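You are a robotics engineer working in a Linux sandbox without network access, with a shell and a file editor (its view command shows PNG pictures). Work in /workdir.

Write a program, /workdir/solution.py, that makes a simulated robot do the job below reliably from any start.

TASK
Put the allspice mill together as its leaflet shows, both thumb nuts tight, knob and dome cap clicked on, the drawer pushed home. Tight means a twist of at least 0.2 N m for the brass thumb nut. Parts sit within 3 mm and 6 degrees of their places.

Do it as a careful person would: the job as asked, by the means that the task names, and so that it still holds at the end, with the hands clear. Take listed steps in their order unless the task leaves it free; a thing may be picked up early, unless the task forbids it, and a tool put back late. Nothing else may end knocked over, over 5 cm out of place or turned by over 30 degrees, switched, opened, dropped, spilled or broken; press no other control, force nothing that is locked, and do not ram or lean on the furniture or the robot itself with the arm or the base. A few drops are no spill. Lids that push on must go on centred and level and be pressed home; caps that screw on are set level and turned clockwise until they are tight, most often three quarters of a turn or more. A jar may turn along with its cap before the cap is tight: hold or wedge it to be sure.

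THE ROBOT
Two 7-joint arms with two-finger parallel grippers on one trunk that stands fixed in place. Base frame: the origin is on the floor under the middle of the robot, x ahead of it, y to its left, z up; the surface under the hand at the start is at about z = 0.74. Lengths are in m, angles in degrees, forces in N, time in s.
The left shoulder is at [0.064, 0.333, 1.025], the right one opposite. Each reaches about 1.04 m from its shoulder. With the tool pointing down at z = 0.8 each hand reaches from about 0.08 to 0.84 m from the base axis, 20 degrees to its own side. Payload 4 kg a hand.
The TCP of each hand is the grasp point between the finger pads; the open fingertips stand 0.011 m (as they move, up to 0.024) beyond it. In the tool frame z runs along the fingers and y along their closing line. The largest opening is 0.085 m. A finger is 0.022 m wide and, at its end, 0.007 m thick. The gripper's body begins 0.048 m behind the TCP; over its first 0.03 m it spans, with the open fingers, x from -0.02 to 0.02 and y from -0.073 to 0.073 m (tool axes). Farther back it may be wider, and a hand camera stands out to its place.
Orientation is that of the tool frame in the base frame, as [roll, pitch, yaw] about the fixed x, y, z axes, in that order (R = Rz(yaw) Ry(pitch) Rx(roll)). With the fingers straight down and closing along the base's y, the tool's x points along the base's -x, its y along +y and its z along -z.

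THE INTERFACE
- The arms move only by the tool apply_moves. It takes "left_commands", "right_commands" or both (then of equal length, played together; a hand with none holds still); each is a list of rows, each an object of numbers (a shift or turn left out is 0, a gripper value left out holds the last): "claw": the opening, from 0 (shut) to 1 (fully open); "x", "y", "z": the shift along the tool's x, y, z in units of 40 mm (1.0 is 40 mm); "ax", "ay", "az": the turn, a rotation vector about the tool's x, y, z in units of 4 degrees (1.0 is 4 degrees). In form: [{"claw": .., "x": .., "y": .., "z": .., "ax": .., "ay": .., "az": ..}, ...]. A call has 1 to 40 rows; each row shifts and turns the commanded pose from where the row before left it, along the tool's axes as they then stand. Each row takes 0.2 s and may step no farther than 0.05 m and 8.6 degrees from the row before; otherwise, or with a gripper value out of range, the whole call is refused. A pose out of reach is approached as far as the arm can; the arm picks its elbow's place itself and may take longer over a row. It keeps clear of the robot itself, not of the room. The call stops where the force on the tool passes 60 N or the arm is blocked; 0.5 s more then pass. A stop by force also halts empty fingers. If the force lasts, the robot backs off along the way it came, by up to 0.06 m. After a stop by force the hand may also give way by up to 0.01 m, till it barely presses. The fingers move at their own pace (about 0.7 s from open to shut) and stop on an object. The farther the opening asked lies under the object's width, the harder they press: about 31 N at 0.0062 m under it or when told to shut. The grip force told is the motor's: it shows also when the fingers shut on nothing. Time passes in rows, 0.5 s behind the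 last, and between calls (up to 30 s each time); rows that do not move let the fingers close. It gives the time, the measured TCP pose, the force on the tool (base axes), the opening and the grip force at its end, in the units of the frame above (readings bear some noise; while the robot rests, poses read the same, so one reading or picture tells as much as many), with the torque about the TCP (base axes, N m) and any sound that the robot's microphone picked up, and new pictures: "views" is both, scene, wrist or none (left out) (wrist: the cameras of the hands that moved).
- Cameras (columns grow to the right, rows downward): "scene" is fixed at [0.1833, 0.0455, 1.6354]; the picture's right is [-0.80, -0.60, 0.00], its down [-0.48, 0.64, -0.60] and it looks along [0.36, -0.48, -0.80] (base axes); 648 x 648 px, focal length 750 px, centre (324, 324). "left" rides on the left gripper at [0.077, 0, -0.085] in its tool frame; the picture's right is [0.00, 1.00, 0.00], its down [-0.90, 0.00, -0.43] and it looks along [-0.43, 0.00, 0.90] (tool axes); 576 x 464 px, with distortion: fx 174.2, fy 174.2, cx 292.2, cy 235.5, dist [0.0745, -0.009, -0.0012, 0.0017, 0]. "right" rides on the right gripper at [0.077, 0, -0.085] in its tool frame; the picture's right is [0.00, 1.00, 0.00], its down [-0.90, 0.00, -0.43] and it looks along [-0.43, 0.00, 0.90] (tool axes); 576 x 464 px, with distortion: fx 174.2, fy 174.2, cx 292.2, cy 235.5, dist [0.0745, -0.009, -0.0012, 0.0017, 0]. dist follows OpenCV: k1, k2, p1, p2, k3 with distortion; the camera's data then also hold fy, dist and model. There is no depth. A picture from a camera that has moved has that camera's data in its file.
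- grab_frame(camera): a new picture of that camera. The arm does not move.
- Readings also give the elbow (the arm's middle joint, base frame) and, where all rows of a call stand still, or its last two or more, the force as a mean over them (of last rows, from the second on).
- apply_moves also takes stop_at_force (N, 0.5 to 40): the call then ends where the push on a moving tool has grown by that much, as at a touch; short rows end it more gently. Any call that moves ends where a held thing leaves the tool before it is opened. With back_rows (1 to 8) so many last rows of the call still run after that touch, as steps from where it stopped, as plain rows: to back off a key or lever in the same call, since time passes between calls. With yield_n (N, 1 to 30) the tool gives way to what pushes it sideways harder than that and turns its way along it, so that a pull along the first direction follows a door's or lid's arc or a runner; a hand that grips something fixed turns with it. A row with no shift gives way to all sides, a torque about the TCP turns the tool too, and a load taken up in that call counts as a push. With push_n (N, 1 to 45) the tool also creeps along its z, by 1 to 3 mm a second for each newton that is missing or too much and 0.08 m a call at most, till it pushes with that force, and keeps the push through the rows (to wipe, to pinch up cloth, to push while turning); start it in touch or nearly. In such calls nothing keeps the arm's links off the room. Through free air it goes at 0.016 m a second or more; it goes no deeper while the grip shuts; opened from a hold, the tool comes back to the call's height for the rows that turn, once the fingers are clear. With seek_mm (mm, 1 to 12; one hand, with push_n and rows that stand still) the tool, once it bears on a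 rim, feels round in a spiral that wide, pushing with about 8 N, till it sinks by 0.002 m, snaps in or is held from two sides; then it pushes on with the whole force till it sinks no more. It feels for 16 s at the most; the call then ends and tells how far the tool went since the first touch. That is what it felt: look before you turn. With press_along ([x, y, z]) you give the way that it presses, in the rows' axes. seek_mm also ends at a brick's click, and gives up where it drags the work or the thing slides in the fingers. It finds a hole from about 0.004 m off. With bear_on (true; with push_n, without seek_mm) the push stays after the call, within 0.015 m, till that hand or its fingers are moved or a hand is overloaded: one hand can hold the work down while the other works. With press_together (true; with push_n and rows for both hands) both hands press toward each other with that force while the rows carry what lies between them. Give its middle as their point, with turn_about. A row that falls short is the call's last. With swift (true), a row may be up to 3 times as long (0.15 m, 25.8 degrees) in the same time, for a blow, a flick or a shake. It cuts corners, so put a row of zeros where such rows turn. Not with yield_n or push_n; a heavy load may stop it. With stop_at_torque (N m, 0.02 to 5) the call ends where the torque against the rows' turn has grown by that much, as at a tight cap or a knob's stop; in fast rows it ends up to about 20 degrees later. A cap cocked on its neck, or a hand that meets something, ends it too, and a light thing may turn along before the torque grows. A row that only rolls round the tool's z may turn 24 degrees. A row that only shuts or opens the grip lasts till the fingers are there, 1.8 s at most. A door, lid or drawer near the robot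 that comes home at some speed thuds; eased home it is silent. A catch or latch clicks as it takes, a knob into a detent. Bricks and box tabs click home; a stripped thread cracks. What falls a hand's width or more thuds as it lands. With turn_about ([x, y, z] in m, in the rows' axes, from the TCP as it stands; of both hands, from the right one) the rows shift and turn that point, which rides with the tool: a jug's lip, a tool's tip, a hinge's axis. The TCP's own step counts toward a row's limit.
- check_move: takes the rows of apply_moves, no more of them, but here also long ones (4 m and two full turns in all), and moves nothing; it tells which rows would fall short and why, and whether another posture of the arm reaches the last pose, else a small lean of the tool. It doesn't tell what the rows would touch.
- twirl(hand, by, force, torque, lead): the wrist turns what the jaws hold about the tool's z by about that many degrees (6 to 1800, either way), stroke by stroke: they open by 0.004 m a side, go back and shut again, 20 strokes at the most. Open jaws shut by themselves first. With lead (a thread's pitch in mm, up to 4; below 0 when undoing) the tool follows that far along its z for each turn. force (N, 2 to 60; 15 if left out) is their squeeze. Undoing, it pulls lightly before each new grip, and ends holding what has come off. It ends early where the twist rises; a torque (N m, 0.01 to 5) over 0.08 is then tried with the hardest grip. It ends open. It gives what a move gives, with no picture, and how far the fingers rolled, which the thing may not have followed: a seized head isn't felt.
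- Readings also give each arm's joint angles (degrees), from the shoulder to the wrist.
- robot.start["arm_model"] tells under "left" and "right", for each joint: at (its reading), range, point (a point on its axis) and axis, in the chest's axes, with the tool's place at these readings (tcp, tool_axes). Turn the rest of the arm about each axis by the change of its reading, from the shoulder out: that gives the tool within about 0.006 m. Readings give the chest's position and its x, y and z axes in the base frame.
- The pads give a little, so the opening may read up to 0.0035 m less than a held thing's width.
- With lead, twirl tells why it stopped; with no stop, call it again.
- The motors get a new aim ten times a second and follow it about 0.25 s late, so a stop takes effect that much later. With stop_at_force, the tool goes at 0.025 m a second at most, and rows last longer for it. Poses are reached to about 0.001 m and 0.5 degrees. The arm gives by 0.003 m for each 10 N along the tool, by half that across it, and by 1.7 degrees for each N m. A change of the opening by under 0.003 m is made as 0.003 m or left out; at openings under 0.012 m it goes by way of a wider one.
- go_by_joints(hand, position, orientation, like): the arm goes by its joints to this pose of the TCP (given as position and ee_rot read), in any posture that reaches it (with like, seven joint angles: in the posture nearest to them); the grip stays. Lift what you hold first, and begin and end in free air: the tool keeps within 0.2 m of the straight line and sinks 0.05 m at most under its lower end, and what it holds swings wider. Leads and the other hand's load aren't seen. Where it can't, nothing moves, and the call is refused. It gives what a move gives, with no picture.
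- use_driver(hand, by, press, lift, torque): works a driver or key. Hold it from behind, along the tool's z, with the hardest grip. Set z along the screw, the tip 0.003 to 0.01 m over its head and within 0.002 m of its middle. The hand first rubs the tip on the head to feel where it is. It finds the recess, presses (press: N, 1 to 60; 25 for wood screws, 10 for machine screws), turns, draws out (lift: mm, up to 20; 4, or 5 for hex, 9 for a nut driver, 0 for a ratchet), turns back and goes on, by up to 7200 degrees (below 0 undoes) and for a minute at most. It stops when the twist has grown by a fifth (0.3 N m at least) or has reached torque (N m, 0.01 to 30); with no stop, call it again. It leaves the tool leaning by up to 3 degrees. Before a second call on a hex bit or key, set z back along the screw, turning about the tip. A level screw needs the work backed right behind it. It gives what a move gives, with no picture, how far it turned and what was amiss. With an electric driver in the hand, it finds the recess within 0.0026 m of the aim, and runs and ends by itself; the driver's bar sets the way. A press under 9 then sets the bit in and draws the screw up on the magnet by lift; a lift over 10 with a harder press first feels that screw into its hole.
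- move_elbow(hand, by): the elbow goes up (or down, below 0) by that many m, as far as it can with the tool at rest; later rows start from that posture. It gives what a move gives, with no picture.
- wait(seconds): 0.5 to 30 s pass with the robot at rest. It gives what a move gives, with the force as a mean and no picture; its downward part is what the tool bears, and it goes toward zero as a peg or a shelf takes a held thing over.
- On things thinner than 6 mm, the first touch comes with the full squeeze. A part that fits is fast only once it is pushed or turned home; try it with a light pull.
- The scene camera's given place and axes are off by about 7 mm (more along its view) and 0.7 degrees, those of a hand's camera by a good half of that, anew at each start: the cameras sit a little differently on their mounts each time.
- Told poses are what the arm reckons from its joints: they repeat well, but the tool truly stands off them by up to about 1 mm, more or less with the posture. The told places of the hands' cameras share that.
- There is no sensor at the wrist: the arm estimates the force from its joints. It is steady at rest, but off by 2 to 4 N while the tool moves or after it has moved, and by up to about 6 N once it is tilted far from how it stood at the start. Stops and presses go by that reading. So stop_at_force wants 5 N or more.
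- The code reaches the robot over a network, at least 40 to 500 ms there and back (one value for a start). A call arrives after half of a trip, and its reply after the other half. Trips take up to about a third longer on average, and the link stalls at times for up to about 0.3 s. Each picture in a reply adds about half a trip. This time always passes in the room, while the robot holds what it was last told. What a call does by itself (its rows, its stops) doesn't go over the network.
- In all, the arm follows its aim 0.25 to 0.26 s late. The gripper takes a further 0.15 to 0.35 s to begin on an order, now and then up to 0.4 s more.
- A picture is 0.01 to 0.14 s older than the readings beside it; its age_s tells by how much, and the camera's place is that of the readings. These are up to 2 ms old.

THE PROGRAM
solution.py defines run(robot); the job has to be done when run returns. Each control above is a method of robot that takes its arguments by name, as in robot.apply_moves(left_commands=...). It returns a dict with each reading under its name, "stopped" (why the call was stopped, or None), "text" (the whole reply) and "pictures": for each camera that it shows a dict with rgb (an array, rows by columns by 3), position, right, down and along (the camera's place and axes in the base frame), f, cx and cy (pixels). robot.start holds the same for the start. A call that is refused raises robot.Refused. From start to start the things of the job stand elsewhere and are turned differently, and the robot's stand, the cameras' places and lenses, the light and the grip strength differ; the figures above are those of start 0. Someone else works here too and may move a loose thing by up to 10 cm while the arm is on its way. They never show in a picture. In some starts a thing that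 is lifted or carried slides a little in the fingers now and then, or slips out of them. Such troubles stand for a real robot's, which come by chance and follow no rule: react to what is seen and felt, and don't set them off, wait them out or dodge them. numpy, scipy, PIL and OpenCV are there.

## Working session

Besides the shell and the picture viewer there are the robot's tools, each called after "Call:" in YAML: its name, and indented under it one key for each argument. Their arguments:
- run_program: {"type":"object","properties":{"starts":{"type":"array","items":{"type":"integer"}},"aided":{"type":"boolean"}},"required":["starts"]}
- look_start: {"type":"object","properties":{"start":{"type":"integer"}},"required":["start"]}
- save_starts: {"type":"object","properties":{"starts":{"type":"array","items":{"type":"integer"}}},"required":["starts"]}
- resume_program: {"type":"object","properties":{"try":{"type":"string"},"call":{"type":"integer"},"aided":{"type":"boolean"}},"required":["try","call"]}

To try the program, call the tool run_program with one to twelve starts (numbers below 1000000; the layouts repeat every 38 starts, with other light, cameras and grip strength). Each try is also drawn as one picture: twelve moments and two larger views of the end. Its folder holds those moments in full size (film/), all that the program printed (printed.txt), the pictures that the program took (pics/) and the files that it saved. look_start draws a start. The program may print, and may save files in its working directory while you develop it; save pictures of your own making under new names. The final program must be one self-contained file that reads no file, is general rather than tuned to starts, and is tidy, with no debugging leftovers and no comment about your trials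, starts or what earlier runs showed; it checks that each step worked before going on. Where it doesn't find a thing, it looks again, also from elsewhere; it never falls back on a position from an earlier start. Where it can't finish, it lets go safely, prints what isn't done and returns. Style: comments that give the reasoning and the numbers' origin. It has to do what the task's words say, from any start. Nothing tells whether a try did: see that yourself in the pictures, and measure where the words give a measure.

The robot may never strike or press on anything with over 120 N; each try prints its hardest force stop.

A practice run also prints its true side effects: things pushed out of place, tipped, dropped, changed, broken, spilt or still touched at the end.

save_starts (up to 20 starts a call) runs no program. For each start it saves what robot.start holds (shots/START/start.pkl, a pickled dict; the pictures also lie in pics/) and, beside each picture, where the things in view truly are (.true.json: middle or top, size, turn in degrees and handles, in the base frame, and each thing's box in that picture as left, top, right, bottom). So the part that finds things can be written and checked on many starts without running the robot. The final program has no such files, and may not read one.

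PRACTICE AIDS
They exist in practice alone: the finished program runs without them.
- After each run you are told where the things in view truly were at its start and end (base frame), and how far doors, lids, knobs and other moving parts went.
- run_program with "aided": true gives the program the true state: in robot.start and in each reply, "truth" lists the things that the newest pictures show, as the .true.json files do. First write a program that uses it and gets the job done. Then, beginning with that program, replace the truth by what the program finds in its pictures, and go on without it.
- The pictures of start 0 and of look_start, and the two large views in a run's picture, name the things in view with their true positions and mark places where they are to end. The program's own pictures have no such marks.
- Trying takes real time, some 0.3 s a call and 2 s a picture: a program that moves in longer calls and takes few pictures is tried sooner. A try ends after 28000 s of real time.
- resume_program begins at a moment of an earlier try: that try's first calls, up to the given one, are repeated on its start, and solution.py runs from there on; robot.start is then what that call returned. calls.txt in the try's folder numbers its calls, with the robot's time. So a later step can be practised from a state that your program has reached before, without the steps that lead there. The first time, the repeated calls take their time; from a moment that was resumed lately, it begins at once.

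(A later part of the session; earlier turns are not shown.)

```bash
cd /workdir && cat src/k_job.py
```

```text
# ---------------------------------------------------------------------------
# The job
# ---------------------------------------------------------------------------

# The leaflet's steps. place: of the part's foot in the box's frame; period: the turn after which it fits again;
# rims: how far before its place it has to pass a rim, a pin or a stud; slack: how near it must get by a gentle push;
# on: the part that shows where it has to go; way: in which it goes in; sight: how far before the first rim the hand
# stops to look, so that the camera sees past the held part.
Step = collections.namedtuple('Step', 'name place period rims slack on way sight', defaults=(1.5, None, (0, 0, -1), 25))
STEPS = (
    Step('burr', (0, 0, 68), 180, (7,)),
    Step('spindle', (0, 0, 57), 15, (31, 11), 5),
    Step('hopper', (0, 0, 68), 15, (107, 7), 3),
    Step('bridge', (0, 0, 114), 180, (61, 19), 2),
    Step('nut', (POST, 0, 128), 15, (5,), 3),
    Step('nut', (-POST, 0, 128), 15, (5,), 3),
    Step('bush', (0, 0, 114), 15, (61, 8), 2, 'bridge'),
    Step('ring', (0, 0, 134), 15, (41,), 2, 'bush'),
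    Step('crank', (0, 0, 149.7), 360, (25,), 2, 'ring'),
    Step('knob', (PIN, 0, 154.5), 15, (14,), 5, 'crank'),  # before the cap, which pressing the knob would lever off
    Step('cap', (0, 0, 164), 15, (11,), 5, 'crank'),
    Step('drawer', (0, -78, 12.7), 360, (45, 34), 5, None, (0, 1, 0), 3),  # as far as the fingers can take it
)
PLACES = {step.name: np.array(step.place) for step in STEPS}
THREAD = 6  # a nut drops onto its stud this far above the bridge; the pitch is 1 mm, so it takes as many turns
TIGHT = 0.4  # N m: the 0.2 asked for, the 0.1 by which the arm's sense of torque wavers, and a margin
FELT = 0.17  # N m: less than the weakest grip gives, more than the sense of torque wavers
SAG = 5  # degrees by which the crank hangs on its square until the cap holds it level
SQUARE = Grip(5.8, 94)  # on the spindle's square, just above the ring
DRAWER_HOME = flat(0, -31, 12)
DRAWER_KNOB = flat(0, -43.3, 22)  # the middle of its ball, of 9 mm radius, in the drawer's frame


def box_room(poses, points):
    """How near the box's square base comes to the points in any of these poses."""
    return min(np.abs(apply(inv(T), points)[:, :2]).max(axis=1).min(initial=np.inf) for T in poses) - 70


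def dragged(B, handle, shift):
    """The box's poses as it is dragged by a point on its x axis. It trails, its friction acting 66 mm from its middle."""
    way, steps = [B], int(norm(shift) / 10) + 1
    for _ in range(steps):
        turn = np.degrees(shift / steps @ way[-1][:2, 1] * handle / (handle ** 2 + 66 ** 2))
        way.append(moved(way[-1] @ flat(handle, yaw=turn) @ flat(-handle), (*shift / steps, 0)))
    return way


class Job(Handling):
    def __init__(self, robot):
        super().__init__(Hand(robot))
        self.mill_rims = np.vstack([Part('box', flat()).points] + [Part(s.name, flat(*s.place)).points for s in STEPS[:-1]])

    def seats(self, step):
        return [self.box.T @ flat(*step.place, yaw) for yaw in range(0, 360, step.period)]

    def seat_cost(self, step, tool, points, B=None):
        """The cost of setting a part into its place with the tool at this pose."""
        B, width = self.box.T if B is None else B, GRIPS[step.name].width + GAP
        start = moved(tool, -(step.rims[0] + step.sight) * B[:3, :3] @ step.way)
        if step.name == 'drawer':
            return sum(self.hand.strain(T, 40) + crowding(T, width, points) for T in (start, tool))
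        return max(self.hand.strain(start), self.hand.strain(tool)) + crowding(tool, width, points)

    # --- The box's place

    def workable(self, B, margin=0):
        """Whether the upright hand reaches all over a box that stands at B, with room in front for the drawer."""
        tops = [(0, 0, 245), (POST, 0, 215), (-POST, 0, 215), (PIN, 0, 215)]  # the tool's highest working places
        if min(self.hand.spare(tool_pose(place, 0)) for place in apply(B, tops)) < margin:
            return False
        x, y, _ = apply(inv(B), self.clutter).T
        if np.any((np.abs(x) < 42 + margin) & (-185 - margin < y) & (y < -70)):
            return False
        step, points = STEPS[-1], np.vstack([self.clutter, apply(B, self.mill_rims)])
        tools = (B @ flat(*step.place) @ grip_pose(GRIPS['drawer'], yaw, tilt) for tilt in (0, -20, -30) for yaw in (90, 270))
        return any(self.seat_cost(step, tool, points, B) < 2 - margin / 10 for tool in tools)

    def box_way(self, handle):
        """The easiest drag that brings the box to a workable place, and the loose parts that are in its way."""
        B, room = self.box.T, 15 if handle else 5  # dragged by a post, it turns by a less sure amount
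        light = [p for p in self.loose if p.T[2, 3] < self.table + 2]
        fixed, best = self.obstacles(self.box, *light), (np.inf, [], [])
        fixed = fixed[norm(fixed[:, :2] - B[:2, 3]) < 400]
        for shift in sorted(grid((250, 10), (250, 10)), key=norm):
            if norm(shift) > best[0]:
                break
            way = dragged(B, handle, shift)
            if box_room(way, fixed) > min(room, box_room([B], fixed) - 3) and self.workable(way[-1], 10):
                crowd = [p for p in light if box_room(way, p.points) < room or box_room(way[-1:], p.points) < room + 7]
                best = min(best, (norm(shift) + 40 * len(crowd), way, crowd), key=lambda b: b[0])
        return best[1:]

    def set_aside(self, part, way=()):
        """Move a loose part to an open place, off the way that the box is to go."""
        square = np.insert(grid((80, 16), (80, 16)), 2, 0, axis=1)
        place = self.open_places(part, [apply(B, square) for B in way])[0]
        self.take(part, [flat(*place, self.table, yaw_of(part.T))], self.hand.strain)
        self.put_back(place)

    def shift_box(self):
        """Drag the box to where it can be worked on: by its collar, or by a post if the collar is out of reach."""
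        hand, box = self.hand, self.box
        for _ in range(3):
            if self.workable(box.T):
                return
            handle, box.grip = 0, GRIPS['box']
            if hand.spare(tool_pose(apply(box.T, (0, 0, 90 + HOVER)), 0)) < 0:
                handle = min(around(POST), key=lambda x: norm(apply(box.T, (x, 0, 0)) - hand.shoulder))
                box.grip = Grip(11.5, 90, at=(handle, 0))
            way, crowd = self.box_way(handle)
            if not way:
                return
            for part in crowd:
                self.set_aside(part, way)
            shift = apply(way[-1], (handle, 0, 0)) - apply(way[0], (handle, 0, 0))
            self.take(box, [moved(way[0], shift)], lambda tool: hand.strain(tool, HOVER) + crowding(tool, 60, self.clutter))
            self.held, gripped = None, hand.T
            if apart(box.T, way[0]) < 5:
                hand.go(moved(gripped, shift), 5, stop_at_force=30)  # it slides at about 11 N
                box.T = dragged(box.T, handle, (hand.T - gripped)[:2, 3])[-1]
            self.let_go(box.grip.width)
            views = self.look_round(box.T[:3, 3], 185, (10,))
            box.T, merit = fit_upright(best_outlines(views, box.shape, box.T), box.T, 25, 20)
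            if merit < LOOKS['box'].least:
                raise Astray("the box isn't where it was dragged to")

    # --- Looking at the mill

    def fitted(self, name):
        """The part of this name that was set in last."""
        return next(p for p in reversed(self.placed) if p.name == name)

    def outlines(self, part, views, change=np.eye(4)):
        """A part's outlines on the mill, less what the other parts hide; with `change`, on a mill that is so displaced."""
        others = [(p.shape, change @ p.T) for p in (self.box, *self.placed) if p is not part]
        held = [(self.held.shape, self.hold)] if self.held else []
        return [Outline(view, part.shape, change @ part.T, others + [(shape, view.tool @ T) for shape, T in held])
                for view in views]

    def measure_box(self, view, in_sight=True):
        """Measure the box anew from the posture in which the arm is about to work, so that the arm's errors cancel.

        In plain sight it matches by 0.5 and more, and within a millimetre of where it was. If not, it has been pushed."""
        def fitted(B, reach, turn):
            return fit_upright(self.outlines(self.box, [view], B @ inv(self.box.T)), B, reach, turn)

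        B, merit = fitted(self.box.T, 5, 2)
        if in_sight and abs(self.hand.tilt) < 45 and (merit < 0.45 or apart(B, self.box.T) > 2):
            elsewhere, better = fitted(fitted(self.box.T, 48, 24)[0], 5, 4)
            if better > max(merit, 0.55):
                B, merit = elsewhere, better
            if merit < 0.33:
                raise Astray("the box isn't where it was")
        if merit > 0.45:
            self.shift_mill(B)

    def measure_part(self, part, views):
        """Measure a part on the mill, as all have some play. One picture can't tell a height from a shift; several can."""
        depth = 4 * (len(views) > 1)
        if part.name == 'crank':
            T, merit = fit(self.outlines(part, views), part.T, (1, 1, 0.3, 0.3, 0.3 + depth, 4), (2, 2, 0, 0, depth, 8))
        else:
            T, merit = fit(self.outlines(part, views), part.T, (3, 3, depth, 0, 0, 0), (2, 2, 2 * depth, 0, 0, 0))
        if merit > 0.3:
            part.T = T
        return merit

    def height_over(self, part, place):
        """Look from three sides at a place on the mill. Gives how high above it the part sits; None if it isn't there.

        Where a part is missing, the bare posts and collar match it less well, and at least 7 mm under its place."""
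        part.T = place
        merit = self.measure_part(part, self.look_round(place[:3, 3], part.shape.height + 75, (20,)))
        height = (part.T - place)[2, 3]
        return height if merit > 0.8 * LOOKS[part.name].least and height > -5 else None

    def check(self, part):
        """See that a part is on the mill where it belongs; if in doubt, from three more sides."""
        view, place = self.hand.view(), part.T
        self.measure_box(view)
        if part.name == 'nut':  # a nut may shift the bridge, which the bush has to meet
            self.measure_part(self.fitted('bridge'), [view])
        if (self.measure_part(part, [view]) < 0.3 or apart(place, part.T) > 3) and self.height_over(part, place) is None:
            self.miss(part)

    def dropped_in(self, part, step):
        """Whether a part that slipped out near its place has dropped right into it. If it is stuck on the way, it is found."""
        seat, last = moved(self.seats(step)[0], self.seat_offset(step)), part.T
        if not part.lost or step.name == 'drawer' or apart(last, seat) > 80:
            return False
        sunk = THREAD / 2 * (step.name == 'nut')  # it may be anywhere on its thread
        height = self.height_over(part, moved(seat, -sunk * UP))
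        if height is None or apart(part.T, seat) > 5:
            part.T = last
            return False
        part.lost = False
        return height - sunk < step.slack

    def miss(self, part):
        self.placed.remove(part)
        self.loose.append(part)
        part.lost = True
        raise Trouble(f"the {part.name} didn't stay in its place")

    def seat_offset(self, step):
        """How far the pin or hole that a part has to meet stands off its place."""
        if step.on is None:
            return np.zeros(3)
        part = self.fitted(step.on)
        point = (PIN, 0, 14) if step.name == 'knob' else (0, 0, 7)
        return (apply(part.T, point) - apply(self.box.T, PLACES[step.on] + point)) * (1, 1, step.name == 'knob')

    # --- Setting a part in

    def aim(self, step):
        """Bring the held part before its place, and measure both there. Gives the place."""
        hand, points = self.hand, self.obstacles(self.held)
        for _ in range(3):
            tools = [T @ inv(self.hold) for T in self.seats(step)]
            index = np.argmin([self.seat_cost(step, T, points) + abs(hand.yaw_at(T) - hand.yaw) / 900 for T in tools])
            before = moved(tools[index], -(step.rims[0] + step.sight) * self.box.T[:3, :3] @ step.way)
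            sides = []
            if step.name == 'knob':  # its pin's place depends on the crank's sag
                axis, side = flat(*(before @ self.hold)[:3, 3]), np.sign(hand.middle_yaw(before) - hand.yaw_at(before))
                sides = [self.look_from(axis @ flat(yaw=side * turn) @ inv(axis) @ before) for turn in (110, 55)]
            self.travel(before)
            view = hand.view()
            self.measure_hold(view)
            self.measure_box(view, step.name != 'drawer')
            if step.on == 'crank':
                self.measure_part(self.fitted('crank'), [*sides, view])
                self.measure_part(self.fitted('crank'), [view])
            seat = moved(self.seats(step)[index], self.seat_offset(step))
            change = inv(tools[index]) @ seat @ inv(self.hold)
            if norm(change[:3, 3]) < 15 and norm(turn_of(change)) < 5:
                break
        return seat

    def set_in(self, step):
        hand = self.hand
        for seek in (3, 4, 5):
            seat, way = self.aim(step), self.box.T[:3, :3] @ step.way
            if step.name == 'knob':  # the crank yields by 1 mm a newton, so a miss shows as a push rather than a stop
                idle = hand.force[2]
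                inside = self.sink(seat, step.rims, step.slack, 0) and hand.force[2] - idle < 8
            else:
                inside = self.sink(seat, step.rims, step.slack, seek, way) or self.turn_in(step, seat)
            if inside:
                return seat
            hand.go(moved(hand.T, -((hand.T @ self.hold - seat)[:3, 3] @ way + step.rims[0] + 3) * way), 10)
        raise Trouble(f"the {step.name} doesn't go into its place")

    def turn_in(self, step, seat):
        """Turn a keyed part to and fro under a light push, so that it drops into its slots or onto its square."""
        hand, sweep = self.hand, dict(burr=12, crank=24).get(step.name)
        if not sweep or (hand.T @ self.hold - seat)[2, 3] > 16:
            return False
        for turn in (*[sweep / 4] * 4, *[-sweep / 4] * 8):
            axis = flat(*(hand.T @ self.hold)[:3, 3])
            poses = [axis @ flat(yaw=turn * k / 4) @ inv(axis) @ hand.T for k in (1, 2, 3, 4)]
            hand.follow(poses, push_n=5, press_along=(-hand.T[2, :3]).tolist())
            self.check_hold()
            if (hand.T @ self.hold - seat)[2, 3] < 4:
                break
        height = (hand.T @ self.hold - seat)[2, 3]
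        hand.follow(between(hand.T, moved(seat @ inv(self.hold), (height + (height > 4)) * UP), turn_step=3))
        return height < 4 and self.sink(seat, (0,), step.slack)

    def snap(self, part, forces):
        """Push the knob or the cap down its pin until it clicks."""
        hand = self.hand
        for force in forces:
            if not part.clicked:
                hand.heard = ''
                hand.go(moved(hand.T, -10 * UP), 1.5, stop_at_force=force)
                part.clicked = 'snap' in hand.heard

    def make_room(self, part):
        """If a part has twice not been gripped, take away a loose neighbour that leaves no room for a finger."""
        gaps = [(part.shape.distance(apply(inv(part.T), other.points)).min(), i) for i, other in enumerate(self.loose)
                if other is not part and not other.lost and other.name != 'spindle']
        if len(part.misses) > 1 and not part.lost and gaps and min(gaps)[0] < 25:
            part.misses = []
            self.set_aside(self.loose[min(gaps)[1]])

    def count_in(self, part):
        self.loose.remove(part)
        self.placed.append(part)
        self.held, part.clicked = None, 'snap' in self.hand.heard

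    def place(self, step):
        hand = self.hand
        if self.lacks(step.name) and not any(p.name == step.name and p.lost for p in self.loose):
            self.loose.append(Part(step.name, flat()))
            self.loose[-1].lost = True
        part = min((p for p in self.loose if p.name == step.name), key=lambda p: (not p.lost, apart(p.T, self.seats(step)[0])))
        if self.dropped_in(part, step):
            return self.count_in(part)
        if step.name == 'crank' and part.T[2, 3] < self.table + 50:  # unless it has fallen onto the mill
            self.square_spindle(step)
        self.make_room(part)
        points = self.obstacles(part)
        self.take(part, self.seats(step), lambda tool: self.seat_cost(step, tool, points))
        hand.heard = ''
        part.T = self.set_in(step)
        self.count_in(part)
        if step.name == 'bridge':  # the crank's weight will lean the spindle to +x, so use up the play the other way
            hand.go(moved(part.T @ inv(self.hold), -1.2 * self.box.T[:3, 0]))
        if step.name in ('knob', 'cap'):
            self.snap(part, (15, 22))
            # Pressing has shoved the crank and the spindle aside: draw them back.
            off = (part.T - hand.T @ self.hold)[:3, 3]
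            hand.go(moved(hand.T, (*off[:2], 3 if step.name == 'knob' else 1)), 1.5, stop_at_force=15)
        self.let_go(part.width, 50 if step.name == 'drawer' else max(step.rims[0], 40))
        if step.name == 'crank':
            part.T = part.T @ pose(turn=(0, SAG, 0))
        if step.name != 'drawer' and not part.clicked:
            self.check(part)

    # --- Making the parts fast

    def upright_tool(self, T, grip, turns, width):
        """Go to just above a grip on a thing that stands at T on the mill, at the best of these turns, and take a picture."""
        hand, points = self.hand, self.clutter
        tool = min((T @ grip_pose(grip, turn, 0) for turn in turns),
                   key=lambda P: hand.strain(P, 40) + crowding(P, width, points) + abs(hand.yaw_at(P) - hand.yaw) / 300)
        on_box = inv(self.box.T) @ tool
        self.travel(moved(tool, 40 * UP), width)
        view = hand.view()
        self.measure_box(view)
        return self.box.T @ on_box, view

    def reach_down(self, tool):
        if not self.lower(tool) and (self.hand.T - tool)[2, 3] > 2:
            self.rise(40)
            raise Trouble('the fingers met something on the mill')

    def screw_down(self, step):
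        """Turn a nut through the thread's six turns and on until it is tight; then feel in short strokes that it is.

        A weak grip slips round the tight nut, at about 0.012 N m for each newton of it, before the twist ends a stroke.
        Slipping on for long would walk the box away; hence the count of the turns, and the short strokes."""
        hand, nut = self.hand, self.placed[-1]
        seat, opening = flat(*step.place) @ flat(z=-THREAD), nut.width + 8
        tool, _ = self.upright_tool(self.box.T @ seat, nut.grip, range(0, 360, 15), opening)
        self.reach_down(tool)
        middle, stops = hand.middle_yaw(tool), 0
        while stops < 3 and nut.turned < 360 * (THREAD + 1):
            if hand.yaw < middle - 60:
                hand.roll(middle + 135)
            hand.go(tool_pose(tool[:3, 3], hand.yaw))
            hand.grip(nut.width - 10)
            start, gripped = hand.yaw, abs(hand.width - nut.width) < 3
            if gripped:
                left = 360 * THREAD + 70 - nut.turned  # from the first touch to tight takes up to 40 degrees
                hand.roll(max(middle - 135, start - max(left, 45)), stop_at_torque=TIGHT if left > 10 else FELT)
                nut.turned += start - hand.yaw
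                stops = stops + 1 if hand.stopped else 0
            hand.grip(opening)
            if not gripped:
                break
        self.rise(40, look=True)
        views = [hand.view()]
        views.append(self.look_from(tool_pose(hand.T[:3, 3], hand.yaw + 100 * np.sign(middle - hand.yaw))))
        self.measure_box(views[-1])
        nut.T = self.box.T @ seat
        merit, gap = self.measure_part(nut, views), (inv(self.box.T @ seat) @ nut.T)[2, 3]
        self.measure_part(self.fitted('bridge'), views[-1:])
        if merit < 0.4 and not gripped:
            self.miss(nut)
        if merit < 0.4 or gap > 2:
            nut.turned = 360 * (THREAD - gap - 1)
            raise Trouble("a thumb nut isn't down on the bridge")

    def square_spindle(self, step):
        """Turn the spindle's square to the box's axes, for the crank.

        It is too small and too shiny to be seen, but the pads can feel it: flat between them it is 5.8 mm wide,
        across its corners 8.2 mm. They also draw it flat from a little askew."""
        hand, opening = self.hand, 18
        T = moved(self.box.T @ flat(*PLACES['spindle']), self.seat_offset(step))
        tool, _ = self.upright_tool(T, SQUARE, range(0, 360, 90), opening)
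        self.reach_down(tool)
        square = hand.yaw_at(tool)
        side = np.sign(hand.middle_yaw(tool) - square)
        for turn in (0, 30, 60, 15, 45, 75):
            hand.roll(square + side * turn)
            hand.grip(0)
            if flat_on := hand.width < SQUARE.width + 0.9:
                hand.roll(square)
            hand.grip(opening)
            if flat_on:
                break
        self.rise(40)
        if not flat_on:
            raise Trouble("the spindle's square couldn't be felt")

    def press_on(self):
        """If the knob or the cap slid in the grip before it clicked, press on its top with the shut fingertips."""
        part = self.placed[-1]
        if not part.clicked:
            tool, _ = self.upright_tool(part.T, Grip(0, part.shape.height + 8), range(0, 360, 15), 0)
            self.lower(moved(tool, -8 * UP))
            self.snap(part, (15, 22, 30))
            self.rise(50)
        if not part.clicked:
            raise Trouble(f"the {part.name} doesn't click on")

    def point_crank(self):
        """See that the crank points along the box's x; the fingers swing it there by shutting on its knob."""
        hand, crank, knob, beyond = self.hand, self.fitted('crank'), self.fitted('knob'), 0.0
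        crank.T = flat(*crank.T[:3, 3], yaw_of(crank.T))
        for tried in range(4):
            knob.T = crank.T @ flat(PIN, 0, 4.8)
            tool, view = self.upright_tool(self.box.T @ flat(*PLACES['knob']), knob.grip, (0, 180), knob.width + 30)
            self.measure_part(crank, [view])
            off = apply(inv(self.box.T) @ crank.T, (PIN, 0, 0))[1]
            if abs(off) < 1.5 + tried / 3:
                return
            beyond -= off * (tried > 0)  # it springs back by its play
            self.reach_down(moved(tool, np.clip(beyond, -8, 8) * self.box.T[:3, 1]))
            hand.grip(knob.width - 2)
            self.let_go(knob.width + 10, 40)
        raise Trouble("the crank doesn't stay pointing to the right")

    def push_home(self):
        """Push the drawer's knob with the side of the shut fingers, until the drawer goes no farther."""
        hand, drawer, inward = self.hand, self.placed[-1], self.box.T[:3, 1]
        points, knob = self.obstacles(drawer), self.box.T @ DRAWER_HOME @ DRAWER_KNOB
        # The fingers are 22 mm wide, and meet the ball 9 mm above their tips.
        tools = [knob @ tool_pose((0, 0, 0), yaw, tilt) @ pose((-side * 20, 0, 9 - fingertip(0)))
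                 for tilt in GRIPS['drawer'].tilts for yaw, side in ((90, -1), (270, 1))]
        tool = min(tools, key=lambda T: abs(tool_angles(T)[1]) / 20 + abs(hand.yaw_at(T) - hand.yaw) / 180
                   + sum(hand.strain(P, 45) + crowding(P, 0, points) for P in (T, moved(T, -58 * inward))))
        behind, on_box = moved(tool, -58 * inward), inv(self.box.T) @ tool
        self.travel(moved(behind, 45 * UP), 0, look=False)
        if self.lower(behind):
            self.lower(moved(tool, -3 * inward), 8, inward)  # the box itself slides at 11 N
            hand.go(moved(tool, 8 * inward), 1.5, stop_at_force=8)
        pushed = hand.T
        hand.go(moved(hand.T, -25 * inward))
        self.rise(70, look=True)
        self.measure_box(hand.view(), in_sight=False)
        short = (self.box.T @ on_box - pushed)[:3, 3] @ inward
        drawer.T = moved(self.box.T @ DRAWER_HOME, -short * inward)
        if short < -5:  # the fingers met nothing
            self.miss(drawer)
        if short > 2.5:
            raise Trouble("the drawer isn't home")

    # --- The order of things

    def attempt(self, action, *arguments):
        """Try something several times, each time with an empty hand, and after a new survey if things have gone astray."""
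        astray = False
        for tried in range(10):
            try:
                if self.held:
                    self.put_back()
                if (astray or tried == 6) and action != self.survey:
                    self.survey()
                return action(*arguments)
            except Trouble as trouble:
                astray = isinstance(trouble, Astray)
                if tried == 9:
                    raise

    def prepare(self):
        """Take the left hand out of the way, find the parts, and make room to work."""
        left = read_pose(self.hand.robot.start, 'left')
        self.hand.robot.apply_moves(left_commands=rows_through(left, between(left, tool_pose((350, 300, 1120), 0))))
        self.attempt(self.survey)
        if any(map(self.lacks, LOOKS)):
            self.attempt(self.survey)
        self.attempt(self.shift_box)

    def do_step(self, number):
        step = STEPS[number]
        if len(self.placed) == number:
            self.place(step)
        if step.name == 'nut':
            self.screw_down(step)
        if step.name in ('knob', 'cap'):
            self.press_on()
        if step.name == 'cap':
            self.point_crank()
        if step.name == 'drawer':
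            self.push_home()

    def assemble(self):
        for number in range(len(self.placed), len(STEPS)):
            self.attempt(self.do_step, number)

    def withdraw(self):
        """Set down what is still held, and take the hand up and away from the mill."""
        hand = self.hand
        if self.held:
            try:
                self.put_back()
            except Trouble:
                pass
        if self.held:  # as low as it goes, right where it is
            hand.go(moved(hand.T, (self.table - hand.T[2, 3]) * UP), 4, stop_at_force=6)
            self.let_go(self.held.width)
        place = (450, hand.shoulder[1], self.table + ALOFT)
        self.travel(tool_pose(place, np.clip(hand.yaw, 90, 270)), OPEN, look=False)
```

```bash
cd /workdir && cat src/j_handling.py src/z_run.py
```

```text
# ---------------------------------------------------------------------------
# Handling parts
# ---------------------------------------------------------------------------

class Handling(Bench):
    def choose_grip(self, part, goals, cost_at_goal):
        """The tool's pose on the part that suits best, both where it lies and at one of the goals, and its width there."""
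        best, known = (np.inf, None, None), {}
        points = np.vstack([self.obstacles(part), part.points[part.rims[:, 2] > part.grip.tip + 40]])
        for extra, grip in enumerate((part.grip, *OTHER_GRIPS.get(part.name, ()))):
            yaws = range(0, 360, 15) if grip.closing is None else (grip.closing, grip.closing + 180)
            for tilt, yaw in itertools.product(grip.tilts, yaws):
                if (cost := extra + abs(tilt) / 10) > best[0]:
                    break
                G = grip_pose(grip, yaw, tilt)
                cost += self.pick_cost(part, part.T @ G, grip.width, points)
                keys = [(grip.at, tilt, round(yaw_of(inv(goals[0]) @ goal) + yaw) % 360) for goal in goals]
                known.update({key: cost_at_goal(goal @ G) for key, goal in zip(keys, goals) if key not in known})
                best = min(best, (cost + min(known[key] for key in keys), G, grip.width), key=lambda b: b[0])
        return best[1:]

    def pick_cost(self, part, tool, width, points):
        return self.hand.strain(tool, HOVER) + crowding(tool, width + part.room, points) + part.miss_cost(tool)

    def take(self, part, goals, cost_at_goal):
        """Look at the part from just above, until it is where it was thought to be; then grip it."""
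        for _ in range(8):
            if part.lost:
                self.search(part, goals[0])
            if part.rest and part.name == 'spindle':  # it can't stand on the table, so it stays in the tilted hand
                return self.take_fallen(part, [goals[0][:3, 3]], cost_at_goal)
            if part.rest:
                self.lay_down(self.take_fallen(part, *self.open_floor(part)))
                continue
            (G, width), thought = self.choose_grip(part, goals, cost_at_goal), part.T
            above = moved(part.T @ G, HOVER * UP)
            self.travel(above, width + part.room)
            spotted = self.spot(part, self.hand.view())
            # At the mill or on it, one picture may not tell the part from what is around it.
            part.lost = not spotted and (part is self.box or not self.examine(part, part.T))
            change = inv(thought) @ part.T
            if not part.lost and norm(change[:3, 3]) < 5 and norm(turn_of(change)) < 10:
                if not spotted:
                    self.travel(above, width + part.room, look=False)
                return self.grasp(part, G, width)
        raise Trouble(f"the {part.name} couldn't be made out")

    def grasp(self, part, G, width):
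        """From above the part, go down to the pose G on it, where it is so wide, and grip it."""
        hand, goal = self.hand, part.T @ G
        if self.lower(moved(goal, 15 * UP)):
            self.lower(goal)
        if norm((hand.T - goal)[:3, 3]) < 2.5:
            hand.grip(width - 10)  # 6 mm under the width gives the full squeeze
            if hand.width < width - 4.5:
                part.empty.append(part.T)
            elif hand.width < width + (9 if part.name == 'burr' and part.rest else 2.5):  # it may be caught by its lugs
                # The pads centre the part and square it up; along them it stays as it stood.
                off = inv(hand.T) @ goal
                keeps_turn = part.name in ROUND and not part.rest
                self.held, part.width = part, width
                self.hold = self.first_hold = pose(off[:3, 3] * (1, 0, 1), turn_of(off) * (0, 1, keeps_turn)) @ inv(G)
                return
        hand.grip(width + part.room)
        self.rise(HOVER)
        part.misses.append(goal)
        part.lost = part.rest > 0 and not self.examine(part, part.T)
        raise Trouble(f"the {part.name} wasn't gripped")

    def plan_turn(self, part, places, cost_at_goal, turning=True):
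        """The best way to grip a fallen part and set it down at one of the places, turned a quarter toward upright.

        Gives the cost, the opening and the tool's two poses."""
        hand, points, plans = self.hand, np.vstack([self.obstacles(part), part.points]), []
        in_place = turning and part.name == 'spindle'  # high above the table, where the hand may lie flat

        def tilt_cost(tool, width, floor=self.table):
            body = hand_points(width)[hand_points(width)[:, 2] < -20]
            return (tool_angles(tool)[1] / 55) ** 4 + max(floor + 10 - apply(tool, body)[:, 2].min(), 0) / 2

        alongs = (0, -22, 19, 34) if part.name == 'spindle' else [0]  # to either end of its shaft, and to its square
        tilts = range(STEEPEST[0], STEEPEST[1] + 1, 5)
        for along, (width, yaw, turn), tilt in itertools.product(alongs, fallen_grips(part, turning), tilts):
            wanted = tilt + turn
            then = np.clip(wanted, *((-85, 50) if in_place else STEEPEST))
            if abs(then - wanted) <= (0 if in_place else 12):  # from so small a lean a part settles by itself
                tool = pinch_pose(part, along, width, yaw, tilt, then)
                cost = (abs(along) / 20 + abs(then - wanted) / 12 + tilt_cost(tool, width, part.points[:, 2].min())
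                        + self.pick_cost(part, tool, width, points))
                plans.append((cost, width, tool, then))
        best = np.inf, None, None, None
        for cost, width, tool, then in sorted(plans, key=lambda plan: plan[0])[:8]:
            hold = inv(tool) @ part.T
            for (rank, place), twist in itertools.product(enumerate(places), range(-90, 91, 30) if turning else [0]):
                if cost + rank / 10 < best[0]:
                    goal = tool_pose((0, 0, 0), hand.middle_yaw(pose(place)) + twist, then)
                    foot = (goal @ hold)[:3, 3] if in_place else (
                        *apply(goal @ hold, part.shape.middle)[:2], apply(goal @ hold, part.rims)[:, 2].min())
                    goal = moved(goal, np.subtract(place, foot))
                    total = cost + rank / 10 + abs(twist) / 200 + tilt_cost(goal, width) / (1 + 3 * in_place) + cost_at_goal(goal)
                    best = min(best, (total, width, tool, goal), key=lambda b: b[0])
        return best

    def take_fallen(self, part, places, cost_at_goal):
        """Grip a fallen part so that it can be turned, and give the tool's pose for that.

        Where the part lies awkwardly, it is laid in the open first."""
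        cost, *plan = self.plan_turn(part, places, cost_at_goal)
        if cost > 5:
            easier, *detour = self.plan_turn(part, *self.open_floor(part), turning=False)
            if easier < cost - 2:
                self.lay_down(self.grip_fallen(part, *detour))
                if not part.rest:
                    raise Trouble(f'the {part.name} has tipped while it was moved')
                cost, *plan = self.plan_turn(part, places, cost_at_goal)
        if cost == np.inf:
            raise Trouble(f"the {part.name} can't be set upright")
        return self.grip_fallen(part, *plan)

    def open_floor(self, part):
        """A few open places on the table, well apart, and the cost of a tool pose there."""
        places, points = [], self.obstacles(part)
        for place in self.open_places(part):
            if len(places) < 6 and all(norm(place - other[:2]) > 60 for other in places):
                places.append(np.r_[place, self.table])
        return places, lambda tool: self.hand.strain(tool, HOVER) + crowding(tool, part.grip.width + 2 * GAP, points)

    def grip_fallen(self, part, width, tool, goal):
        self.travel(moved(tool, HOVER * UP), width + part.room, look=False)
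        self.grasp(part, inv(part.T) @ tool, width)
        return goal

    def lay_down(self, tool):
        """Lower the held part with the tool at about this pose until it touches, let it settle, and see how it lies."""
        part = self.held
        self.travel(moved(tool, 25 * UP), look=False)
        self.lower(moved(tool, -3 * UP))
        part.T = self.hand.T @ self.hold
        self.let_go(part.width)
        if not self.examine(part, part.T):
            part.lost = True
            raise Trouble(f'the {part.name} rolled away')

    def lower(self, goal, force=6, way=-UP):
        """Line up with the goal, then go to it gently along `way`. Tells whether nothing was met.

        The estimated force drifts, so a stop only counts if the hand gets no farther on a second try."""
        hand = self.hand
        for attempt in range(4):
            left = (goal - hand.T)[:3, 3] @ way
            start = moved(goal, -max(left - 1, 0) * way) if attempt == 0 else hand.T
            poses = between(hand.T, start, 4) + between(start, moved(start, ((goal - start)[:3, 3] @ way) * way), 4)
            arrived = hand.follow(poses, stop_at_force=force)
            self.check_hold()
            if arrived:
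                return True
            if hand.stopped == 'out of reach':
                raise Trouble("the arm doesn't reach")
            if not 1.5 < (goal - hand.T)[:3, 3] @ way < left - 1.5:
                break
        return False

    def sink(self, seat, rims, slack, seek=3, way=-UP):
        """Bring the held part to within `slack` of the seat, feeling for the hole wherever it bears on a rim."""
        hand, goal = self.hand, seat @ inv(self.hold)

        def left():
            return (goal - hand.T)[:3, 3] @ way

        hand.go(moved(goal, -min(rims[0] + 12, left()) * way))
        # Halts just before each rim show how far the arm has strayed, which the next leg takes out.
        for before_seat in (*np.add(rims, 3), -1.5):
            if before_seat < left() - 1 and not self.lower(moved(goal, -before_seat * way), way=way):
                break
        for _ in range(3):
            if (before := left()) <= slack or not seek:
                break
            hand.stay(3, push_n=9, seek_mm=seek, press_along=(way @ hand.T[:3, :3]).tolist())
            self.check_hold()
            if left() > before - 1:
                break
        return left() <= slack

    def rise(self, by, **options):
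        top = moved(self.hand.T, by * UP)
        return self.hand.through(between(self.hand.T, top, 30), **options)

    def let_go(self, width, rise=HOVER):
        self.held = None
        self.hand.grip(width + 2 * GAP)
        self.rise(rise, look=True)

    def fit_hold(self, views):
        """The held part's pose as it was gripped, its best pose if it slid, and how much better that one matches.

        Between flat pads it can only slide along them and turn about the line of the squeeze."""
        part, pads = self.held, flat(z=fingertip(self.held.width) - 5)
        fingers = [(Shape(*gripper_blocks(part.width)), flat())]

        def outlines(T):
            return [Outline(view.but(tool=flat(), field=view.field), part.shape, T, fingers, held=True) for view in views]

        kept, match = fit(outlines(self.first_hold), self.first_hold, (0.5, 0.2, 0.15, 0.2, 0.5, 0), frame=pads)
        lower = moved(self.first_hold, -4 * self.hand.T[2, :3])  # it slides down rather than up
        slid = fit(outlines(lower), lower, (1, 0.2, 5, 0.2, 5, 0), (3, 0, 7, 0, 12, 0), pads)[0]
        slid, other = fit(outlines(slid), slid, (1, 0.2, 3, 0.2, 3, 0), frame=pads)
        return kept, slid, other - match

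    def measure_hold(self, view):
        """See how the part sits in the hand. What lies behind it can mimic a slide, so a slide has to show twice."""
        hand = self.hand
        kept, slid, gain = self.fit_hold([view])
        if gain > 0.05:
            here = hand.T
            self.travel(moved(here, (-30, 0, 25)))
            kept, slid, gain = self.fit_hold([view, hand.view()])
            self.travel(here, look=False)
        self.hold = slid if gain > 0.07 else kept

    def put_back(self, place=None):
        """Set the held part down: at this place or in the open; the spindle and a fallen part where they were taken from."""
        part = self.held
        if part.rest:
            return self.lay_down(part.home @ inv(self.hold))
        if part.name != 'spindle':
            part.home = flat(*(self.open_places(part)[0] if place is None else place), self.table, yaw_of(part.T))
        turns = range(0, 360, 30) if part.name in ROUND else [0]
        home = min((part.home @ flat(yaw=yaw) for yaw in turns), key=lambda T: self.hand.strain(T @ inv(self.hold)))
        self.travel(moved(home @ inv(self.hold), HOVER * UP))
        self.measure_hold(self.hand.view())
        self.sink(home, (7,), 3, seek=3 * (part.name == 'spindle'))  # its pin has to find the stand's hole
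        part.T = home
        self.let_go(part.width)


def run(robot):
    job = Job(robot)
    try:
        job.prepare()
        job.assemble()
        print('The mill is put together.')
    except Exception as trouble:  # whatever it is, what is held has to be set down
        left = ', '.join(step.name for step in STEPS[len(job.placed):]) or 'none'
        print(f'The mill is not finished: {trouble}. Parts that are not set in: {left}.')
    try:
        job.withdraw()
    except Trouble as trouble:
        print(f"The hand couldn't be taken away: {trouble}.")
```

```bash
cd /workdir && cat src/f_hand.py src/h_grips.py
```

```text
# ---------------------------------------------------------------------------
# The arm
# ---------------------------------------------------------------------------

FINGERS_DOWN = pose(turn=(0, 180, 0))


def tool_pose(place, yaw, tilt=0.0):
    """Fingers down. At yaw 0 the camera is on the robot's side; a tilt above 0 lowers the camera."""
    return pose(place) @ flat(yaw=yaw) @ pose(turn=(0, -tilt, 0)) @ FINGERS_DOWN


def tool_angles(T):
    """Yaw and tilt of a tool pose."""
    return np.degrees(np.arctan2(-T[0, 1], T[1, 1])), np.degrees(np.arctan2(-T[2, 0], -T[2, 2]))


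def between(A, B, step=45.0, turn_step=8.0):
    """Poses along the straight way from A to B; the default steps are just under a row's limits."""
    shift, turn = B[:3, 3] - A[:3, 3], turn_of(inv(A) @ B)
    n = max(int(np.ceil(max(norm(shift) / step, norm(turn) / turn_step))), 1)
    return [moved(A, shift * k / n) @ pose(turn=turn * k / n) for k in range(1, n + 1)]


def read_pose(reply, side):
    T = pose(np.asarray(reply[side + '_position']) * 1000)
    T[:3, :3] = Rotation.from_euler('xyz', reply[side + '_ee_rot'], degrees=True).as_matrix()
    return T


def rows_through(start, poses):
    steps = [inv(A) @ B for A, B in zip([start, *poses], poses)]
    return [dict(zip(('x', 'y', 'z', 'ax', 'ay', 'az'), np.r_[s[:3, 3] / 40, turn_of(s) / 4].round(5).tolist())) for s in steps]


class Trouble(Exception):
    """A step didn't work, but may when it is tried again."""


class Astray(Trouble):
    """Things aren't where they were thought to be, so the bench has to be surveyed anew."""


class Hand:
    """The right hand."""

    def __init__(self, robot):
        self.robot = robot
        self.mount, self.biases, self.heard = TOLD_MOUNT, [], ''
        joints = robot.start['arm_model']['right']
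        shoulder, elbow, wrist = np.array(joints['point'])[1::2] * 1000
        self.shoulder = np.array(robot.start['chest position']) * 1000 + shoulder @ np.array(robot.start['chest axes'])
        self.length = norm(np.array(joints['tcp']) * 1000 - wrist)
        self.upper_arm, self.forearm = norm(elbow - shoulder), norm(wrist - elbow)
        self.reach = self.upper_arm + self.forearm - 15  # a little short of a straight elbow
        self.note(robot.start)
        self.aim = self.T

    def note(self, reply):
        self.reply = reply
        self.T = read_pose(reply, 'right')
        yaw, self.tilt = tool_angles(self.T)
        self.joints = reply['right_joint angles']
        wound = self.middle_yaw(self.T) + self.joints[6]
        self.yaw = wound + wrap(yaw - wound)  # counted along with the last joint, so beyond a full turn
        self.width, self.force = reply['right_width'] * 1000, np.array(reply['right_ft_force'])
        text = reply.get('text', '')
        self.stopped = reply.get('stopped') or ('out of reach' if 'out of reach' in text else None)
        self.heard += ''.join(row for row in text.splitlines() if row.startswith('heard'))

    def send(self, rows, width=None, look=False, **options):
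        """Run the rows; tells whether the arm got to the end of them."""
        if width is not None:
            rows[0]['claw'] = float(np.clip(width / OPEN, 0, 1))
        for i in range(0, len(rows), 40):
            if look and i + 40 >= len(rows):
                options['views'] = 'wrist'
            try:
                self.note(self.robot.apply_moves(right_commands=rows[i:i + 40], **options))
            except self.robot.Refused as refusal:
                raise Trouble(f'a move was refused ({refusal})') from refusal
            if self.stopped or 'push_n' in options:
                self.aim = self.T
            if self.stopped:
                return False
        return True

    def follow(self, poses, width=None, **options):
        """Go through the poses, counted from the measured pose so that errors don't add up.

        Friction leaves the arm up to 1 mm behind its aim. Making up for all of that would overshoot, so half is left."""
        start = moved(self.T, np.clip((self.aim - self.T)[:3, 3], -1, 1) / 2)
        self.aim = poses[-1]
        return self.send(rows_through(start, poses), width, **options)

    def go(self, T, step=45.0, **options):
        return self.follow(between(self.T, T, step), **options)

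    def stay(self, rows, **options):
        """Rows that stand still, for the pushing and feeling that the arm does by itself."""
        return self.send([dict(z=0.0) for _ in range(rows)], **options)

    def grip(self, width):
        return self.stay(1, width=width)

    def roll(self, yaw, **options):
        """Turn the upright tool about its own axis to this yaw; such rows may turn by 24 degrees."""
        count = int(abs(yaw - self.yaw) / 23) + 1
        return self.send([dict(az=float(self.yaw - yaw) / count / 4) for _ in range(count)], **options)

    @property
    def flipped(self):
        """Whether the shoulder or the wrist has passed its straight position, after which other joints soon end."""
        return self.joints[1] < -10 or self.joints[5] < 0 and abs(self.joints[4]) > 90 and abs(self.tilt) < 30

    def unwind(self, height):
        """Go by the joints to the usual posture, with the elbow up. The hand swings wide, so it first rises."""
        for _ in range(3):
            if self.through([moved(self.T, (height - self.T[2, 3]) * UP)]):
                break
            self.roll(self.yaw - np.clip(self.joints[6], -45, 45))
        for x, turn in itertools.product((480, 600), (0, 90, -90)):  # the arm doesn't find a way to each of these
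            place = (np.array([x, self.shoulder[1], height]) / 1000).tolist()
            with contextlib.suppress(self.robot.Refused):
                self.note(self.robot.go_by_joints(hand='right', position=place, orientation=[180, 0, turn],
                                                  like=[0, 17, 0, 85, 0, 78, turn]))
                break
        self.aim = self.T

    def view(self):
        """The picture from where the hand stands."""
        pictures = self.reply.get('pictures') or {}
        picture = pictures['right'] if 'right' in pictures else self.robot.grab_frame(camera='right')['pictures']['right']
        view = View(picture, self.width, self.mount)
        # The camera's told place is the steadier reading, but lies a constant way off the arm's own.
        self.biases.append(self.T[:3, 3] - view.tool[:3, 3])
        view.tool = moved(view.tool, np.median(self.biases, axis=0))
        return view

    def middle_yaw(self, T):
        """The yaw at which the last joint is in the middle of its range, with the hand at T."""
        return 180 + np.degrees(np.arctan2(*(T[:3, 3] - self.shoulder)[1::-1]))

    def yaw_at(self, T):
        """The yaw of T, counted so that it lies within the last joint's range."""
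        return self.middle_yaw(T) + wrap(tool_angles(T)[0] - self.middle_yaw(T))

    def strain(self, T, rise=0.0):
        """A cost for how near the joints come to their ends at T and on the way up from it; under 1 is comfortable."""
        spare = min(self.spare(T), self.spare(moved(T, rise * UP)))
        twist = abs(self.yaw_at(T) - self.middle_yaw(T))  # the joint ends at 175
        bend = self.wrist_bend(T)  # this one at 117
        return (max(1 - spare / 25, 0) ** 2 + max(-spare, 0) * 5
                + max((twist - 120) / 38, 0) ** 4 + max((bend - 95) / 15, 0) ** 4)

    def wrist(self, T):
        """The wrist's place from the shoulder, with the tool at T."""
        return T[:3, 3] - self.length * T[:3, 2] - self.shoulder

    def wrist_bend(self, T):
        """The angle between the forearm and the tool, with the elbow up."""
        x, y, z = self.wrist(T)
        far = norm((x, y, z))
        dip = np.arccos(np.clip((far ** 2 + self.forearm ** 2 - self.upper_arm ** 2) / (2 * far * self.forearm), -1, 1))
        slope, bearing = np.arcsin(z / far) - dip, np.arctan2(y, x)
        forearm = np.array([np.cos(slope) * np.cos(bearing), np.cos(slope) * np.sin(bearing), np.sin(slope)])
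        return np.degrees(np.arccos(np.clip(forearm @ T[:3, 2], -1, 1)))

    def spare(self, T):
        """How much farther the arm could stretch at this pose, or fold, whichever is less."""
        far = norm(self.wrist(T))
        return min(self.reach - far, far - 270)  # the elbow's stop keeps the wrist about 245 mm from the shoulder

    def within_reach(self, T):
        """T, drawn level toward the shoulder or away from it as far as the arm needs."""
        wrist = self.wrist(T)
        level = norm(wrist[:2])
        wanted = np.clip(level, *np.sqrt(np.maximum(np.array([270, self.reach]) ** 2 - wrist[2] ** 2, 0)))
        return moved(T, (*wrist[:2] * (wanted / level - 1), 0))

    def way_to(self, goal, pace):
        """Poses from here to the goal, which turn the way that keeps the last joint in its range."""
        start = np.r_[self.T[:3, 3], self.yaw, self.tilt]
        change = np.r_[goal[:3, 3], self.yaw_at(goal), tool_angles(goal)[1]] - start
        count = int(max(norm(change[:2]) / pace, norm(change[3:]) / 7.5)) + 1
        return [tool_pose(x[:3], *x[3:]) for x in np.linspace(start, start + change, count + 1)]

    def through(self, corners, pace=45.0, **options):
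        """Go straight from corner to corner. A corner that is given twice makes a pause, so that it isn't cut."""
        corners = [self.T, *map(self.within_reach, corners)]
        return self.follow([T for A, B in zip(corners, corners[1:]) for T in between(A, B, pace + 3, 8.4)], **options)


# ---------------------------------------------------------------------------
# Choosing how to hold a part
# ---------------------------------------------------------------------------

# width: between the pads; tip: the fingertips' height above the part's foot; floor: the least height of their
# corners, to clear what the part is set into; closing: the tool's yaw on the part (None: any); at: where on it.
Grip = collections.namedtuple('Grip', 'width tip floor closing at tilts',
                              defaults=(1.5, None, (0, 0), (0, -10, 10, -20, 20, -30, 30, -40)))
GRIPS = dict(
    box=Grip(48, 66.5, tilts=(0,)),  # by its collar, which is so low that the fingertips must rest on the top
    burr=Grip(40, 9, 8.5, 0),  # between the lugs, above the collar
    spindle=Grip(8, 70),
    hopper=Grip(56.5, 40),  # so high that the palm stays clear of the spindle's top
    bridge=Grip(24, 1.5, 1.5, 0),
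    nut=Grip(26, 3),
    bush=Grip(19, 9.5, 9.5),
    ring=Grip(34, 2),
    crank=Grip(20, 2, 1.5, 0),  # by its hub
    cap=Grip(17.5, 4),
    knob=Grip(25, 9),
    drawer=Grip(51.6, 20, 1.5, 90, (0, -4)),  # by its sides, near its centre of weight
)
OTHER_GRIPS = dict(  # for a part that has something right beside it
    burr=[Grip(40, 9, 8.5)],  # with a finger above a lug
    bridge=[Grip(24, 1.5, 1.5, 0, (x, 0)) for x in (-28, 28, -50, 50)],
    crank=[Grip(20, 6.5, 6.5, 90), Grip(15, 1, 1, 0, (36, 0))])  # with a finger above its arm; by its arm
GAP = 6.5  # between each open finger and the part
HOVER = 55  # above a grip: the open fingers then clear the tallest loose part, and the camera sees it from near
WRIST = (Block((40, 100), around(20), (-115, -76)),  # the camera, the housing above it, a plug and the wrist itself
         Block((30, 80), around(46), (-175, -125)), Block((-53, 0), around(20), (-135, -85)),
         Lathe(*[(45, z) for z in range(-340, -69, 30)]))


class Part:
    def __init__(self, name, T):
        self.name, self.shape, self.grip = name, SHAPES[name], GRIPS[name]
        self.T = self.home = T  # where it is, and where it was taken from
        self.lost = False
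        self.width = self.grip.width  # the opening at which it was last gripped
        self.misses = []  # tool poses in which it couldn't be gripped
        self.empty = []  # its supposed poses when the fingers shut on nothing
        self.turned, self.clicked = 0.0, False  # how far the fingers have screwed it on; whether it has snapped on
        self.rims = np.vstack([s.edges(np.array([1e4, 0, 1e4]), 4.0)[:, :3] for s in self.shape.solids] + [self.shape.points])

    @property
    def points(self):
        return apply(self.T, self.rims)

    @property
    def rest(self):
        """Which of its resting poses it is in; 0 is upright."""
        if self.name == 'spindle':  # it only stands in a hole
            return int(lean_of(self.T) > 4)
        if self.name in ROUND:
            return round(lean_of(self.T) / 90)
        return int(np.argmax([rest[2, :3] @ self.T[2, :3] for rest in RESTS[self.name]]))

    @property
    def room(self):
        """How much wider than the part the fingers come down. After every other miss they try with less."""
        return 6 if len(self.misses) % 2 else 2 * GAP

    def miss_cost(self, tool):
        return 3 * sum(apart(tool, miss) < 15 and norm(turn_of(inv(miss) @ tool)) < 25 for miss in self.misses)


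def grip_pose(grip, yaw, tilt):
    """The tool's pose in the frame of a part that it holds."""
    # A tilted finger touches the part near its lower corner, which must stay above the floor.
    touch = (5 * np.sign(tilt), 0, fingertip(grip.width))
    height = max(grip.tip, grip.floor + 6 * abs(np.sin(np.radians(tilt))))
    return tool_pose((*grip.at, height), yaw, tilt) @ pose(np.negative(touch))


@functools.cache
def hand_points(width):
    return np.vstack([s.corners() for s in (*gripper_blocks(width), *WRIST)]
                     + [s.edges(None, 25)[:, :3] for s in (gripper_blocks(width)[0], *WRIST[:3])])


def crowding(T, width, points, lifts=(*range(0, 50, 7), 65, 80)):
    """A cost for how near the hand comes to these points when it is lowered to T; under 1 is comfortable."""
    points = points[norm(points[:, :2] - T[:2, 3] + 150 * T[:2, 2]) < 130 + 200 * norm(T[:2, 2])]
    if not len(points):
        return 0.0
    local = apply(inv(T), np.vstack([points - lift * UP for lift in lifts]))
    gaps = np.array([solid.distance(local).min() for solid in (*gripper_blocks(width), *WRIST)])
    return float(np.sum(np.clip(1 - gaps / 12, 0, None) ** 2 / 4 + 4 * np.clip(-gaps, 0, None)))


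# Where a fallen part is pinched: on the middle of its widest band; the spindle on its shaft, the crank on its hub.
PINCHES = dict(burr=(0, 0, 12), spindle=(0, 0, 68), hopper=(0, 0, 23), nut=(0, 0, 9), bush=(0, 0, 13.5), ring=(0, 0, 7),
               cap=(0, 0, 7), knob=(0, 0, 17), crank=(0, 0, 6.8), drawer=(0, 10, 19.5))
STEEPEST = -55, 35  # tilts at which the plug behind the gripper and the camera still clear the table


def fallen_grips(part, turning):
    """Ways to grip a fallen part: the opening, the tool's yaw, and the tilt that turns the part a quarter toward upright.

    The pads close level and square to the side that is to come up. A round part that is only to be carried
    can also be taken by its ends, as it has to be when it has rolled against something."""
    upright, quarter = (rest[2, :3] for rest in RESTS[part.name][:2])
    side = upright if part.rest == 1 else quarter
    width = dict(crank=13.6, drawer=39)[part.name] if part.rest > 2 else GRIPS[part.name].width
    for spin in range(0, 360, 30) if part.name in ROUND and part.rest == 2 else [0]:
        x, y, z = (part.T @ flat(yaw=spin))[:3, :3] @ side
        heading, lean = np.degrees(np.arctan2(y, x)), np.degrees(np.arccos(z)) * turning
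        yield from ((width, heading, lean), (width, heading + 180, -lean))
        if not turning and part.rest == 1 and part.name in ROUND and part.name != 'spindle':
            yield from ((part.shape.height, heading + turn, 0) for turn in around(90))


def pinch_pose(part, along, width, yaw, tilt, then):
    """The tool's pose on a fallen part: as deep as the fingertips' corners allow, at this tilt and at the one to come."""
    middle = tool_pose(apply(part.T, PINCHES[part.name] + along * UP), yaw, tilt)
    offsets = grid((8, 2), (4, 1)) + (0, 5)  # of the fingertip from the pinch: along the tool's x and z
    corners = []
    for angle in (tilt, then):
        lowest = apply(tool_pose((0, 0, 0), yaw, angle) @ inv(middle), part.points)[:, 2].min()
        sin, cos = np.sin(np.radians(angle)), np.cos(np.radians(angle))
        corners.append(-lowest - offsets @ (sin, cos) - 9.5 * abs(sin))  # half a finger's width, less its rounding
    cost = 5 * np.maximum(0.5 - corners[0], 0) + np.maximum(-corners[1], 0) / 2 + np.abs(offsets[:, 0]) / 10 - offsets[:, 1] / 4
    x, z = offsets[cost.argmin()]
    return middle @ pose((x, 0, z - fingertip(width)))
```

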